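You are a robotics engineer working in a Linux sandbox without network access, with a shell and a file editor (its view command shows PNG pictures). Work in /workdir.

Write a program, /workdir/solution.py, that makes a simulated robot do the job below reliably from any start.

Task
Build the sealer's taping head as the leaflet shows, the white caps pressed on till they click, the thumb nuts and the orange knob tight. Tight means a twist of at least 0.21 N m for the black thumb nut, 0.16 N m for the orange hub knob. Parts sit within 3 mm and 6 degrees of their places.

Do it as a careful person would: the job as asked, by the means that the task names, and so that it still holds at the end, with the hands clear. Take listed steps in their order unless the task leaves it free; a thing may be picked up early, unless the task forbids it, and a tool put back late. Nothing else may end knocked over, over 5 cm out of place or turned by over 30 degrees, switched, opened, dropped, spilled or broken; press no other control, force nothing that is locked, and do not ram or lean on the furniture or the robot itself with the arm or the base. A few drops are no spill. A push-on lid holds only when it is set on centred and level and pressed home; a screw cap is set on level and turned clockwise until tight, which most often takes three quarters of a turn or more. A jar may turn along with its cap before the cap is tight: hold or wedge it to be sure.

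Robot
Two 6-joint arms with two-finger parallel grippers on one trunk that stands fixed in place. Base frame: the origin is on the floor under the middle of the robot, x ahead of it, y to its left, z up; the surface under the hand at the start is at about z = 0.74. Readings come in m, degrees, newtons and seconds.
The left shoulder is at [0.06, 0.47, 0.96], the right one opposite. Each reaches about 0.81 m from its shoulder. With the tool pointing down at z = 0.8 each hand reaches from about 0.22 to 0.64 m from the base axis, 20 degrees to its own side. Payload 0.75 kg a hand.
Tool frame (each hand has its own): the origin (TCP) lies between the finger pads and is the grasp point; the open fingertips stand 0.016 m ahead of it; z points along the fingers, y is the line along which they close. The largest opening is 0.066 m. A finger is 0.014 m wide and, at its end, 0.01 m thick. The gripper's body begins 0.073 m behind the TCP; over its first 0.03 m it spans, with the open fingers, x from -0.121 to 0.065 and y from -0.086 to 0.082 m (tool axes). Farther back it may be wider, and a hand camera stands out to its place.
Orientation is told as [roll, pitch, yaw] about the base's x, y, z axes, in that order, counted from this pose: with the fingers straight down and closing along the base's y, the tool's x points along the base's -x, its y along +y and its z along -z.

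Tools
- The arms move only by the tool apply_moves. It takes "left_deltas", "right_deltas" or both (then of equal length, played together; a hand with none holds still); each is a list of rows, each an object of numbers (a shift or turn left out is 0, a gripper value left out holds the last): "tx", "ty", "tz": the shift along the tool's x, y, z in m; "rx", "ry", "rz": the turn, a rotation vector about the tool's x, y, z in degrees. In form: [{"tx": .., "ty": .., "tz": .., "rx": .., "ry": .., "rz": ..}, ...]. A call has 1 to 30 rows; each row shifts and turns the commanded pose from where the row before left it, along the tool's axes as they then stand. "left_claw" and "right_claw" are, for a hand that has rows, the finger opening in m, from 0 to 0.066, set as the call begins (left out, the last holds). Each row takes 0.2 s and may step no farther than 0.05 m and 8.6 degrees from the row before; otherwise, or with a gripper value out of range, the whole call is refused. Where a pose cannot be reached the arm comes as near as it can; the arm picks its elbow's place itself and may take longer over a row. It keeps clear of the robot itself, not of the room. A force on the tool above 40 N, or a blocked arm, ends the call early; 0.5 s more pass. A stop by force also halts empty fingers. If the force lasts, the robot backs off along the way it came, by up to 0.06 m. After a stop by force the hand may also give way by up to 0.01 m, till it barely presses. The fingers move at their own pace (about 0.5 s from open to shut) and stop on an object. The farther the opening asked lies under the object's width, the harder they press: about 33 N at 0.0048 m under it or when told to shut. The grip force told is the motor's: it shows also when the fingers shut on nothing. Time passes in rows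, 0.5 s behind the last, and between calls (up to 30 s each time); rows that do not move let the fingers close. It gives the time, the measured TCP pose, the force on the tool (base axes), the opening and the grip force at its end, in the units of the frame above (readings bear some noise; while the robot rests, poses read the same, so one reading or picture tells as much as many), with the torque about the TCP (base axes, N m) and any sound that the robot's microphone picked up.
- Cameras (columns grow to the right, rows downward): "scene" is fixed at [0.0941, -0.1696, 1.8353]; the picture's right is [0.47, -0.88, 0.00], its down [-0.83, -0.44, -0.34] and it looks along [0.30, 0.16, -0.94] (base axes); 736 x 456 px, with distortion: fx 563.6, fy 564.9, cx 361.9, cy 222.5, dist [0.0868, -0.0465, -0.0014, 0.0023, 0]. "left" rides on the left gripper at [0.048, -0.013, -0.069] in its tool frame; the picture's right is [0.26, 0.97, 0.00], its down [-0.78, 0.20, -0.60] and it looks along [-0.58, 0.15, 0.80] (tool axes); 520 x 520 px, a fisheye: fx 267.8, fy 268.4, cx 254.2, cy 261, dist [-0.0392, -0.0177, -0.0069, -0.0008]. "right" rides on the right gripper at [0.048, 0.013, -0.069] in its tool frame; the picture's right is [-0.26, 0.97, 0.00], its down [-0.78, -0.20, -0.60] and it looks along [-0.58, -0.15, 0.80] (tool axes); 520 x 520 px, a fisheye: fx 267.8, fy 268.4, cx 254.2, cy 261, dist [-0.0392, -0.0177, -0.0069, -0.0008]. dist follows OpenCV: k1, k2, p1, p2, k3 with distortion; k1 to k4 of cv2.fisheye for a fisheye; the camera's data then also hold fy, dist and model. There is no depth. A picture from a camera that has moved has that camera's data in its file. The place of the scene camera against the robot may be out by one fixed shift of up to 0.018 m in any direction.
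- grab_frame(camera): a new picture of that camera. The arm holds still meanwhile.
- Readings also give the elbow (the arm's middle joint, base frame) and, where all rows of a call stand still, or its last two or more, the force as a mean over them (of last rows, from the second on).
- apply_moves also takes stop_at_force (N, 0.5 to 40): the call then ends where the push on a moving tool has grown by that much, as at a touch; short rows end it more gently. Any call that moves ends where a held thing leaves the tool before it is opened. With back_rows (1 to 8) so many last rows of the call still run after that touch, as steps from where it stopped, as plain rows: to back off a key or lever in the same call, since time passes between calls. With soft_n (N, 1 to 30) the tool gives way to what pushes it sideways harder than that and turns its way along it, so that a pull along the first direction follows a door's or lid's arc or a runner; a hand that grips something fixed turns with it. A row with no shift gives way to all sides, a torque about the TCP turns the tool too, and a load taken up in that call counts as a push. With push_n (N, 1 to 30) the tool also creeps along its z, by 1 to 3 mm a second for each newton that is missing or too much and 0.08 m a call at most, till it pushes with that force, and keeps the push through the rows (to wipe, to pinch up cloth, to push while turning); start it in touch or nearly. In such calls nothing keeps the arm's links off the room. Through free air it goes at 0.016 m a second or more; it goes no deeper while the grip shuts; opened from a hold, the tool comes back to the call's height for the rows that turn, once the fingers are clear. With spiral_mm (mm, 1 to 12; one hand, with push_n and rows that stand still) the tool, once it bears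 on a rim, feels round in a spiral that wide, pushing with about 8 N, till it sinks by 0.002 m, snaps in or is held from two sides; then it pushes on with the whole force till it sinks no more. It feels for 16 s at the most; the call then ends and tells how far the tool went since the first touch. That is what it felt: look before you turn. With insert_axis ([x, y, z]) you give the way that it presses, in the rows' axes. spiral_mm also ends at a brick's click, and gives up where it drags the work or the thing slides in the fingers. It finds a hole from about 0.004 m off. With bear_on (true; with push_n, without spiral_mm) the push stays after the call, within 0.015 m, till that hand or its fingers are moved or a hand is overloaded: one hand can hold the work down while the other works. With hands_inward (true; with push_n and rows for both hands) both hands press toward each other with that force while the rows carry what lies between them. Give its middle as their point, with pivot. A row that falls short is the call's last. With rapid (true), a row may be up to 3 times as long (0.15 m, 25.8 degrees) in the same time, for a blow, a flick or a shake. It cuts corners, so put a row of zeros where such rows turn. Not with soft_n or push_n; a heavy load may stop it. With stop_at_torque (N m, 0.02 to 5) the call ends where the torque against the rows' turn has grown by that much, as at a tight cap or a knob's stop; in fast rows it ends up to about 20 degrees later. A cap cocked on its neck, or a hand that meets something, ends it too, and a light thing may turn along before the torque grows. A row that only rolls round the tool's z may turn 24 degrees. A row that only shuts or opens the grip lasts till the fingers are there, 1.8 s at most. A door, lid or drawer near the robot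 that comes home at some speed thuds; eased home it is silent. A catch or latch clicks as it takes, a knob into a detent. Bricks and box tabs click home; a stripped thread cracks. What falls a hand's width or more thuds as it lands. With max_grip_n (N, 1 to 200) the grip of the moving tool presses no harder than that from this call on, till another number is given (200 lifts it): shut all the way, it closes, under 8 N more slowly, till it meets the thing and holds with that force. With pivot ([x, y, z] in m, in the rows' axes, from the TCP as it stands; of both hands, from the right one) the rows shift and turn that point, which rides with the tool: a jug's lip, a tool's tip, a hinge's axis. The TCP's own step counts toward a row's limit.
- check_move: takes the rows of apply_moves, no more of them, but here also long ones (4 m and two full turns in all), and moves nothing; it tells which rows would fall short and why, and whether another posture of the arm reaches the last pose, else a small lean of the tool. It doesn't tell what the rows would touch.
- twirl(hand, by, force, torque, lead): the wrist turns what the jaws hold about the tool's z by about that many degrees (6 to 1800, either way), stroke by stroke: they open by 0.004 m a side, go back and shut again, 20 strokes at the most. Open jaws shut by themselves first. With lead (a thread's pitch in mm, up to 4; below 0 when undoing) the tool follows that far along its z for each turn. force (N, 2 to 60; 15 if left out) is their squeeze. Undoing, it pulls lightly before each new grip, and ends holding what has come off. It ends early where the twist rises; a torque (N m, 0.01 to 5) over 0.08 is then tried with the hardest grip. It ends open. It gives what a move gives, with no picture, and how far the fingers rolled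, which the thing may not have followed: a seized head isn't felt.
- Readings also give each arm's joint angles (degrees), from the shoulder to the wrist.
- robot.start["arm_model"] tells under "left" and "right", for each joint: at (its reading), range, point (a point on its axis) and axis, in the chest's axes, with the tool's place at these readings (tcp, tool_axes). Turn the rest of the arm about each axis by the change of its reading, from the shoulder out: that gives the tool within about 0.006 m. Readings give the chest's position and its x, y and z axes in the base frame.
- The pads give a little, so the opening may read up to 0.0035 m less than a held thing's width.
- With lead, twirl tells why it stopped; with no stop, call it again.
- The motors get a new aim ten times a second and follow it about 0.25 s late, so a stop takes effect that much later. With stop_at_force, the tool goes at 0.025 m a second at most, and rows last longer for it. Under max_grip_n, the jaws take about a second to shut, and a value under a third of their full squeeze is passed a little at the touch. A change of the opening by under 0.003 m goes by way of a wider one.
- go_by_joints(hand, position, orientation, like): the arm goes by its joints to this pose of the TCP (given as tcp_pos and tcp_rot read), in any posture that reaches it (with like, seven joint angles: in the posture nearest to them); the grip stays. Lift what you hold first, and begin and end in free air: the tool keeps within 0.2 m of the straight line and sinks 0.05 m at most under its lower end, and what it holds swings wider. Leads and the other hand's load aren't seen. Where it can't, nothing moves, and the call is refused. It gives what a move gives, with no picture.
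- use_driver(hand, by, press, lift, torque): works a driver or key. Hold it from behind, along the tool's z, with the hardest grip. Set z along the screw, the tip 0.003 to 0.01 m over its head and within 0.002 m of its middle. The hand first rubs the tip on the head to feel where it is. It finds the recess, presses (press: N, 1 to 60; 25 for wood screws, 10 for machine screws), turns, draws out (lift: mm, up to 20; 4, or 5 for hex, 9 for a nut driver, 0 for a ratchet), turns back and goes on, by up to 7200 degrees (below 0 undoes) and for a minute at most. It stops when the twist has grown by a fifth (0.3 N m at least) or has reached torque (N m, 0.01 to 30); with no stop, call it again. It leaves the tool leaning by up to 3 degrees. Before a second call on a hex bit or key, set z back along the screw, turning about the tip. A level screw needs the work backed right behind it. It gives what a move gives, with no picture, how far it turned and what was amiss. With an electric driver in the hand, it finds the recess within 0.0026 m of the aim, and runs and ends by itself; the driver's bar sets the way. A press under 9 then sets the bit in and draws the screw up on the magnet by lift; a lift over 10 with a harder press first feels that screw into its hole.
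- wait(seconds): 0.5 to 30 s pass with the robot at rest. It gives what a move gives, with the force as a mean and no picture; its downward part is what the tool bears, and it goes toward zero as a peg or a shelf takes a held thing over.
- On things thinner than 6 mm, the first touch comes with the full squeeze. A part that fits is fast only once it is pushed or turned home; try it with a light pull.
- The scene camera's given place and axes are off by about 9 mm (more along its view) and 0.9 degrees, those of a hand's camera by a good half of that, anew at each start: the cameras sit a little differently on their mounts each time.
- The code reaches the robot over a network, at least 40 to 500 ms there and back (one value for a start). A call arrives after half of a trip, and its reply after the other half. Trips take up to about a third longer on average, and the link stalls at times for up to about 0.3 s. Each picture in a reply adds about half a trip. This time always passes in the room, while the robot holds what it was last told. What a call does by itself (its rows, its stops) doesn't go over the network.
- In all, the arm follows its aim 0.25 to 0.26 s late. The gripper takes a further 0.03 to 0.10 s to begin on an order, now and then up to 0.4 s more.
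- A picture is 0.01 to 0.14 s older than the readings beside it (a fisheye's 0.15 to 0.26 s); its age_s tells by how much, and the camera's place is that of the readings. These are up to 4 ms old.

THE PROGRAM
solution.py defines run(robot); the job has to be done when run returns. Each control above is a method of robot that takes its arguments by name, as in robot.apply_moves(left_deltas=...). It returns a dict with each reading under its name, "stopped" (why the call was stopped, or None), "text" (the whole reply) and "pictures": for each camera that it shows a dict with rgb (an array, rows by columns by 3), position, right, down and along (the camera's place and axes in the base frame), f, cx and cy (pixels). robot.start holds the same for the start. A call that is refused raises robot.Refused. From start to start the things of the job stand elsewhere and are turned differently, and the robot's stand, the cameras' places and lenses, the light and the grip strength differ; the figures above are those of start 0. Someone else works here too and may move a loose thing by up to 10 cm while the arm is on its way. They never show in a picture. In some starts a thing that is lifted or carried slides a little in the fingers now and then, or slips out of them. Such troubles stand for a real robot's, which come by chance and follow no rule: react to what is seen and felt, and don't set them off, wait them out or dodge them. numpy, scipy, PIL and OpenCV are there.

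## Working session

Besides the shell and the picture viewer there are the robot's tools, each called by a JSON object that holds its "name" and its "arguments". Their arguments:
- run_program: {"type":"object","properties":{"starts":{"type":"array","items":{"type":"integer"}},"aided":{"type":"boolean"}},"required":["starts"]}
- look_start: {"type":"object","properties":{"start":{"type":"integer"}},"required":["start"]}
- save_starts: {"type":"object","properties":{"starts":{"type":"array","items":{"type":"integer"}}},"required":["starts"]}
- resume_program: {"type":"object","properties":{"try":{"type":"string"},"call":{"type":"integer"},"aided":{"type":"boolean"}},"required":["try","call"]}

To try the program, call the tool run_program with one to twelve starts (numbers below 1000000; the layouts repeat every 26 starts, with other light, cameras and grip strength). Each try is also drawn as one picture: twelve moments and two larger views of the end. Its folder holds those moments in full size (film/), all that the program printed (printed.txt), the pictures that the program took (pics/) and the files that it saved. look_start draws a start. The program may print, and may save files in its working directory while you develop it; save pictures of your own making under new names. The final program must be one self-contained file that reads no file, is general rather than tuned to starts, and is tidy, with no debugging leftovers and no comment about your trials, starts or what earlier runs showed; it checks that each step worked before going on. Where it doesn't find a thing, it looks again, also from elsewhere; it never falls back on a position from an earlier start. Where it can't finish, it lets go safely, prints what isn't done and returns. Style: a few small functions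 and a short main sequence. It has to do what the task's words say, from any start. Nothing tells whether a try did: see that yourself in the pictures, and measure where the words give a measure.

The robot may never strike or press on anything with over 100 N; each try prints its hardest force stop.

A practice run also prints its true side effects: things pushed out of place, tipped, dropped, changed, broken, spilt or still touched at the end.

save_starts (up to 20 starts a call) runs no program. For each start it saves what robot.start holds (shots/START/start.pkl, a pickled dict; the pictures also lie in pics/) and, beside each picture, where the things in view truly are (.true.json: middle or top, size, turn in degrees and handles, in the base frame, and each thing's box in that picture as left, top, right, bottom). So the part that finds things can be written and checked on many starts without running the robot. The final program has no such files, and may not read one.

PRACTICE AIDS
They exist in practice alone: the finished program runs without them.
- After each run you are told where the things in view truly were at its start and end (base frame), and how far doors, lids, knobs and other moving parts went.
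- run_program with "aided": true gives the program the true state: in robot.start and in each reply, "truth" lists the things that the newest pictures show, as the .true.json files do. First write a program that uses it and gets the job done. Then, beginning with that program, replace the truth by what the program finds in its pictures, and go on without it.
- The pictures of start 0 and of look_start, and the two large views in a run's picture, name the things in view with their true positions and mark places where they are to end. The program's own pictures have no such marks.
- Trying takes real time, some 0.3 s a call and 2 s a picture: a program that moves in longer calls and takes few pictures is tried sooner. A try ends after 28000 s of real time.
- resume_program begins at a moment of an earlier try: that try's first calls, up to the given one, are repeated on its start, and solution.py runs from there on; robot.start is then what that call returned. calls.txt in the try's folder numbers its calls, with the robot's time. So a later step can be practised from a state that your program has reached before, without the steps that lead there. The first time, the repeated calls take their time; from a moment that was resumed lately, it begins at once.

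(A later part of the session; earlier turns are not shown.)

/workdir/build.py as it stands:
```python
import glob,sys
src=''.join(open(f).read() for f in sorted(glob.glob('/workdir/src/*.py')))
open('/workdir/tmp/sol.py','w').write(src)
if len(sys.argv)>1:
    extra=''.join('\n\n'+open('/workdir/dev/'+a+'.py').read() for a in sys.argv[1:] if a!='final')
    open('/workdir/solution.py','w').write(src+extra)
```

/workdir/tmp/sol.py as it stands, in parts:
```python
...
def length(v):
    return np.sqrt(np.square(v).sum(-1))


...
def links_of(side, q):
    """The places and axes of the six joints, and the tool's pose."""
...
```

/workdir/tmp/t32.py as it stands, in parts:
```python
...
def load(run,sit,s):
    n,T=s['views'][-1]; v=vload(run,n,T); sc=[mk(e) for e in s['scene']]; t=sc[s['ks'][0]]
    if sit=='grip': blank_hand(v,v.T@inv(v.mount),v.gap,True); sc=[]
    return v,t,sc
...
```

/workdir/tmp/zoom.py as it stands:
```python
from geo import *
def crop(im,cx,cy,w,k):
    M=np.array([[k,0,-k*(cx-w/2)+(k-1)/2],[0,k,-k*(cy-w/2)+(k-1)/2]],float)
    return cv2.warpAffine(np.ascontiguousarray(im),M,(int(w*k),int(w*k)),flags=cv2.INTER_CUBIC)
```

```bash
cd /workdir; python3 build.py; cat > tmp/t40.py <<'E'
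import pickle,sys,re
sys.path.insert(0,'/workdir/tmp')
from sol import *
np.set_printoptions(precision=2,suppress=True,linewidth=200)
X=[];Y=[];C=[];Q=[]
for r in '0 1 2 4 9 14 16 11'.split():
    f=open(f'runs/012_start{r}/moves.pkl','rb'); M=[]
    while True:
        try: M.append(pickle.load(f))
        except EOFError: break
    Ls=[l for l in open(f'runs/012_start{r}/log.txt') if ' free n' in l or ' touch n' in l]
    for m,l in zip(M,Ls):
        if m['n']>260 or not m['ok'] or m['k'].get('still',3)<2: continue
        F,T=[np.array(list(map(float,s.split()))) for s in re.search(r'F\[(.*?)\] T\[(.*?)\]',l).groups()]
        p,a,tool=links_of(m['side'],m['q']); tau=(np.cross((tool[:3,3]-p)/1000,F)+T); tau=(tau*a).sum(1)
        aim=m['sent'][-1]
        X.append(m['q']-aim);Y.append(tau);C.append(m['free']); Q.append((length((p[3]-p[0])[:2])/100,length((tool[:3,3]-p[0])[:2])/100,F[2]))
X,Y,Q=map(np.array,(X,Y,Q)); print(len(X))
for j in range(6):
    A=np.c_[X[:,j],np.ones(len(X)),Q[:,:2]]; w=np.ones(len(X))
    for _ in range(8):
        c=np.linalg.lstsq(A*w[:,None],Y[:,j]*w,rcond=None)[0]; e=Y[:,j]-A@c; s=np.median(abs(e))*1.5; w=1/np.sqrt(1+(e/s/2)**2)
    hi=Q[:,2]>9
    print(j,c,'Nm/deg; resid',round(s,3),'sd',Y[:,j].std().round(2),'contact resid',np.percentile(e[hi],[10,50,90]),hi.sum(),np.percentile(Y[hi,j],[10,50,90]))
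E
python3 tmp/t40.py
```

```text
1063
0 [ 0.67  0.04  0.   -0.01] Nm/deg; resid 0.372 sd 0.47 contact resid [-0.59 -0.16  0.53] 17 [-0.59 -0.19  0.71]
1 [ 0.79 -1.21 -0.5   0.53] Nm/deg; resid 1.809 sd 1.8 contact resid [-7.08 -5.17 -2.4 ] 17 [-8.49 -6.09 -3.45]
2 [ 3.44 -3.06  0.3   0.2 ] Nm/deg; resid 1.958 sd 2.67 contact resid [-5.3  -1.94  0.18] 17 [-5.91 -3.6  -1.17]
3 [ 0.02  0.06 -0.03  0.02] Nm/deg; resid 0.148 sd 0.18 contact resid [-0.08 -0.    0.55] 17 [-0.07 -0.01  0.55]
4 [ 0.18 -2.28 -0.23  0.73] Nm/deg; resid 1.692 sd 1.76 contact resid [-1.62 -0.16  1.19] 17 [-1.18 -0.01  0.73]
5 [ 0.01 -0.01  0.   -0.  ] Nm/deg; resid 0.037 sd 0.04 contact resid [-0.04 -0.01  0.03] 17 [-0.03 -0.    0.03]
```

```bash
cd /workdir; cat tmp/t32.py; cat tmp/new32.txt; cat tmp/dv.py | head -80
```

```text
from sv import *
import glob,collections
# support of fitted things by kind and situation
R=collections.defaultdict(list); import os
CACHE='/workdir/tmp/snapset.pkl'
if not os.path.exists(CACHE):
    out=[]
    for run in sorted(glob.glob('/workdir/runs/012_*')):
        run=run.split('/')[-1]; cnt=collections.Counter()
        for s in snaps(run):
            if s['tag']=='cam' or not s['ks']: continue
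            e=s['scene'][s['ks'][0]]; z=put(e[1],SHAPES[e[0]].centre)[2]
            sit='grip' if s['tag']=='grip' else 'seat' if (z>781 and 'tube' not in e[0] or e[0]=='tube' and z>783 or e[0]=='link' and z>770) else 'table'
            cnt[e[0],sit]+=1
            if cnt[e[0],sit]<=4: out.append((run,sit,s))
    pickle.dump(out,open(CACHE,'wb'))
def load(run,sit,s):
    n,T=s['views'][-1]; v=vload(run,n,T); sc=[mk(e) for e in s['scene']]; t=sc[s['ks'][0]]
    if sit=='grip': blank_hand(v,v.T@inv(v.mount),v.gap,True); sc=[]
    return v,t,sc
SET=pickle.load(open(CACHE,'rb'))
if __name__=='__main__':
  rng=np.random.default_rng(0)
  for run,sit,s in SET:
    v,t,sc=load(run,sit,s); a=support([t],[v],sc)[0]; T=t.T; b=[]
    for k in range(3):
        ang=rng.uniform(0,6.28); t.T=pose((6*np.cos(ang),6*np.sin(ang),rng.choice([-4,4])))@T; b.append(support([t],[v],sc)[0])
    R[t.kind,sit].append((a,np.mean(b)))
  for k in sorted(R): a=np.array(R[k]); print('%-14s %-6s n%2d'%(*k,len(a)),'min %.2f med %.2f'%(a[:,0].min(),np.median(a[:,0])),' off %.2f'%a[:,1].mean())
black arm      grip   n 5 min 0.37 med 0.40  off 0.11
black arm      seat   n 8 min 0.29 med 0.41  off 0.11
black arm      table  n 6 min 0.42 med 0.46  off 0.11
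black roller   grip   n 6 min 0.63 med 0.68  off 0.05
black roller   seat   n 2 min 0.06 med 0.29  off 0.04
black roller   table  n 6 min 0.45 med 0.67  off 0.08
blue arm       grip   n 7 min 0.43 med 0.45  off 0.10
blue arm       seat   n 8 min 0.20 med 0.37  off 0.08
blue arm       table  n10 min 0.45 med 0.49  off 0.09
brass roller   grip   n 2 min 0.31 med 0.31  off 0.07
brass roller   seat   n 1 min 0.23 med 0.23  off 0.07
brass roller   table  n 2 min 0.42 med 0.43  off 0.07
cap            grip   n 5 min 0.37 med 0.42  off 0.06
cap            seat   n 4 min 0.51 med 0.58  off 0.05
cap            table  n 6 min 0.53 med 0.58  off 0.07
cover          grip   n12 min 0.40 med 0.54  off 0.06
cover          seat   n 6 min 0.61 med 0.68  off 0.10
cover          table  n12 min 0.66 med 0.72  off 0.09
hub            grip   n 5 min 0.39 med 0.40  off 0.06
hub            seat   n 2 min 0.33 med 0.33  off 0.08
hub            table  n 8 min 0.37 med 0.41  off 0.08
link           grip   n 6 min 0.49 med 0.56  off 0.07
link           seat   n 5 min 0.57 med 0.59  off 0.09
link           table  n 4 min 0.49 med 0.54  off 0.04
nut            grip   n25 min 0.25 med 0.34  off 0.07
nut            seat   n10 min 0.32 med 0.44  off 0.06
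nut            table  n26 min 0.22 med 0.42  off 0.07
red roller     grip   n 8 min 0.73 med 0.74  off 0.06
red roller     seat   n 5 min 0.46 med 0.71  off 0.07
red roller     table  n 6 min 0.00 med 0.76  off 0.05
roll           grip   n 2 min 0.31 med 0.33  off 0.07
roll           table  n 4 min 0.43 med 0.44  off 0.12
tube           grip   n24 min 0.41 med 0.53  off 0.11
tube           seat   n18 min 0.38 med 0.50  off 0.11
tube           table  n24 min 0.38 med 0.48  off 0.10
white roller   grip   n 4 min 0.46 med 0.52  off 0.05
white roller   seat   n 4 min 0.03 med 0.46  off 0.05
white roller   table  n 2 min 0.73 med 0.73  off 0.05
from sol import *
from geo import log,start,sheet,truth
from zoom import crop
import pickle,sys,time
np.set_printoptions(precision=2,suppress=True,linewidth=200)
R0=np.diag([-1.,1,-1])
from models0 import NAMES
def tcp(st,h): return pose(1000*np.array(st[h+'_tcp_pos']),turn('xyz',st[h+'_tcp_rot'])@R0)
_m={}
def mounts(s,h):
    if (s,h) not in _m:
        st=start(s); v=View(st['pictures'][h]); told=inv(tcp(st,h))@v.T; _m[s,h]=told,true_mount(v,told,66)
    return _m[s,h]
def mkview(l,s):
    h=l['cam']; told,m=mounts(s,h); v=View(l['pic']); v.read=v.T@inv(told); v.T=v.read@m; v.mount=m; v.hand=h; v.q=l['st'][h+'_joint angles']
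    blank_hand(v,v.read,l['st'][h+'_finger_gap']*1000); return v
def overlay(v,things,scene,k=1.5,dim=True):
    im=(255*(np.clip(v.rgb,0,255)/255.)**.8*(np.where(v.clear,1,.6)[...,None] if dim else 1)).astype(np.uint8); im=cv2.resize(im,None,fx=k,fy=k,interpolation=cv2.INTER_CUBIC)
    for t in things:
        f=trace(v,*visible_edges(v,t,scene),2)
        if not len(f.points): continue
        w=match(f,np.zeros(len(f.points)),2)[1]
        for u,wi in zip(v.pixels(f.points),w): cv2.circle(im,tuple(np.rint(((u+.5)*k-.5)*16).astype(int)),9,(0,255,255) if wi>.25 else (255,0,255),-1,cv2.LINE_AA,4)
    return im[::-1,::-1]
def truth_things(s,SH):
    out=[]
    for t in truth(s%26):
        n=NAMES[t['name']].replace('_',' ')
        if t['tilt']>1: continue
        sh=SH[n]; P=sh.rims[:,:3]; c=(P.min(0)+P.max(0))/2
        if n in('hub','knob'): c[:2]=0
        R=turn('z',t['yaw']+(90 if n=='cover' else 0)); p=1000*np.array(t['centre'])-R@c; p[2]=1000*t['foot_top_z'][0]
        th=Thing(n,pose(p,R)); th.shape=sh; out.append(th)
    return out
def coarse_cam(v,things,scene,sig=(10,10,10,2,2,2),rng=np.random.default_rng(0)):
    E=[]
    for t in things:
        p,n,c,o=visible_edges(v,t,scene); k=np.flatnonzero(o&~np.isin(c,('steel','hole','bush','core','grey')))
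        k=k[np.linspace(0,len(k)-1,min(len(k),int(8+t.shape.radius/4))).astype(int)]; E.append((p[k],n[k],c[k]))
    p,n,c=map(np.concatenate,zip(*E)); x=np.zeros(6); C=np.diag(np.square(sig)).astype(float); e=v.eye.copy()
    if len(p)<10: return
    for dl in (6,5,4,3,2):
        X=rng.multivariate_normal(x,C,2000); R=spin(X[:,3:]); sc=-.1*((X/sig)**2).sum(1)
        for side in(-1,1):
            code=v.at(v.code,v.pixels((p+side*dl*n-e)@R.transpose(0,2,1)+e+X[:,None,:3]))
            for col in set(c): sc-=side*COLOURS[col][code[:,c==col]].sum(1)
        B=X[np.argsort(-sc)[:40]]; x=B.mean(0); C=np.cov(B.T)*1.5+np.diag([.3]*3+[.005]*3)
    v.T=inv(pose(e+x[:3],spin(x[3:]))@pose(-e))@v.T
def survey(s):
    d=pickle.load(open(f'/workdir/runs/009_start{s}/survey.pkl','rb'))
    for l in d['log']:
        if l['kind']=='pic': l['pic']['rgb']=cv2.imdecode(l['pic']['rgb'],1)
    return d['log']
def calibrated(s,order=(3,4,12,13,14,2,5)):
    import os
    V=[mkview(l,s) for l in survey(s) if l['kind']=='pic']; f=f'/workdir/tmp/cal{s}.pkl'
    for v in V: v.q=joints_of(v.hand,v.read)
    if os.path.exists(f): plT,M=pickle.load(open(f,'rb')); plate=Thing('plate',plT)
    else:
        M={h:Model(h,mounts(s,h)[1]) for h in('left','right')}; plate=None
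        for o,h in((0,'left'),(16,'right')):
            m=M[h]
            for k in order:
                v=V[o+k]
                if not m.sightings: p=first_sight_of_plate(v); plate=plate or p
                else: v.T=m.tool(v.q)@m.mount; p=plate
                if plate_in_view(v,p)<.3: continue
                info=fit_camera(v,[p],[],(10,10,10,2,2,2),20); c,n=support([p],[v],[])
                if c>.35: m.add_sighting(v.q,inv(p.T)@v.T,info); calibrate([x for x in M.values() if x.sightings],plate,False)
        pickle.dump((plate.T,M),open(f,'wb'))
    for v in V: v.T=M[v.hand].tool(v.q)@M[v.hand].mount
    return V,plate,M
def plate_in_view(v,p): return v.at(v.clear,v.pixels(put(p.T,p.shape.rims[::5,:3]))).mean()
def orth(V,x0,x1,y0,y1,z,res=1.,q=None):
    P=grid(np.arange(x1,x0,-res),np.arange(y1,y0,-res),[z])[:,:,0]; A=[]
    for v in V:
        u=v.pixels(P); im=cv2.remap(v.rgb,u.astype(np.float32),None,cv2.INTER_LINEAR); d=length(P-v.eye); ok=(v.at(v.clear,u)>0)&(d<1.6*(v.eye[2]-z))
        im[~ok]=np.nan; A.append(im)
    import warnings; warnings.simplefilter('ignore')
    return np.nan_to_num(np.nanmedian(A,0)).clip(0,255).astype(np.uint8)
```

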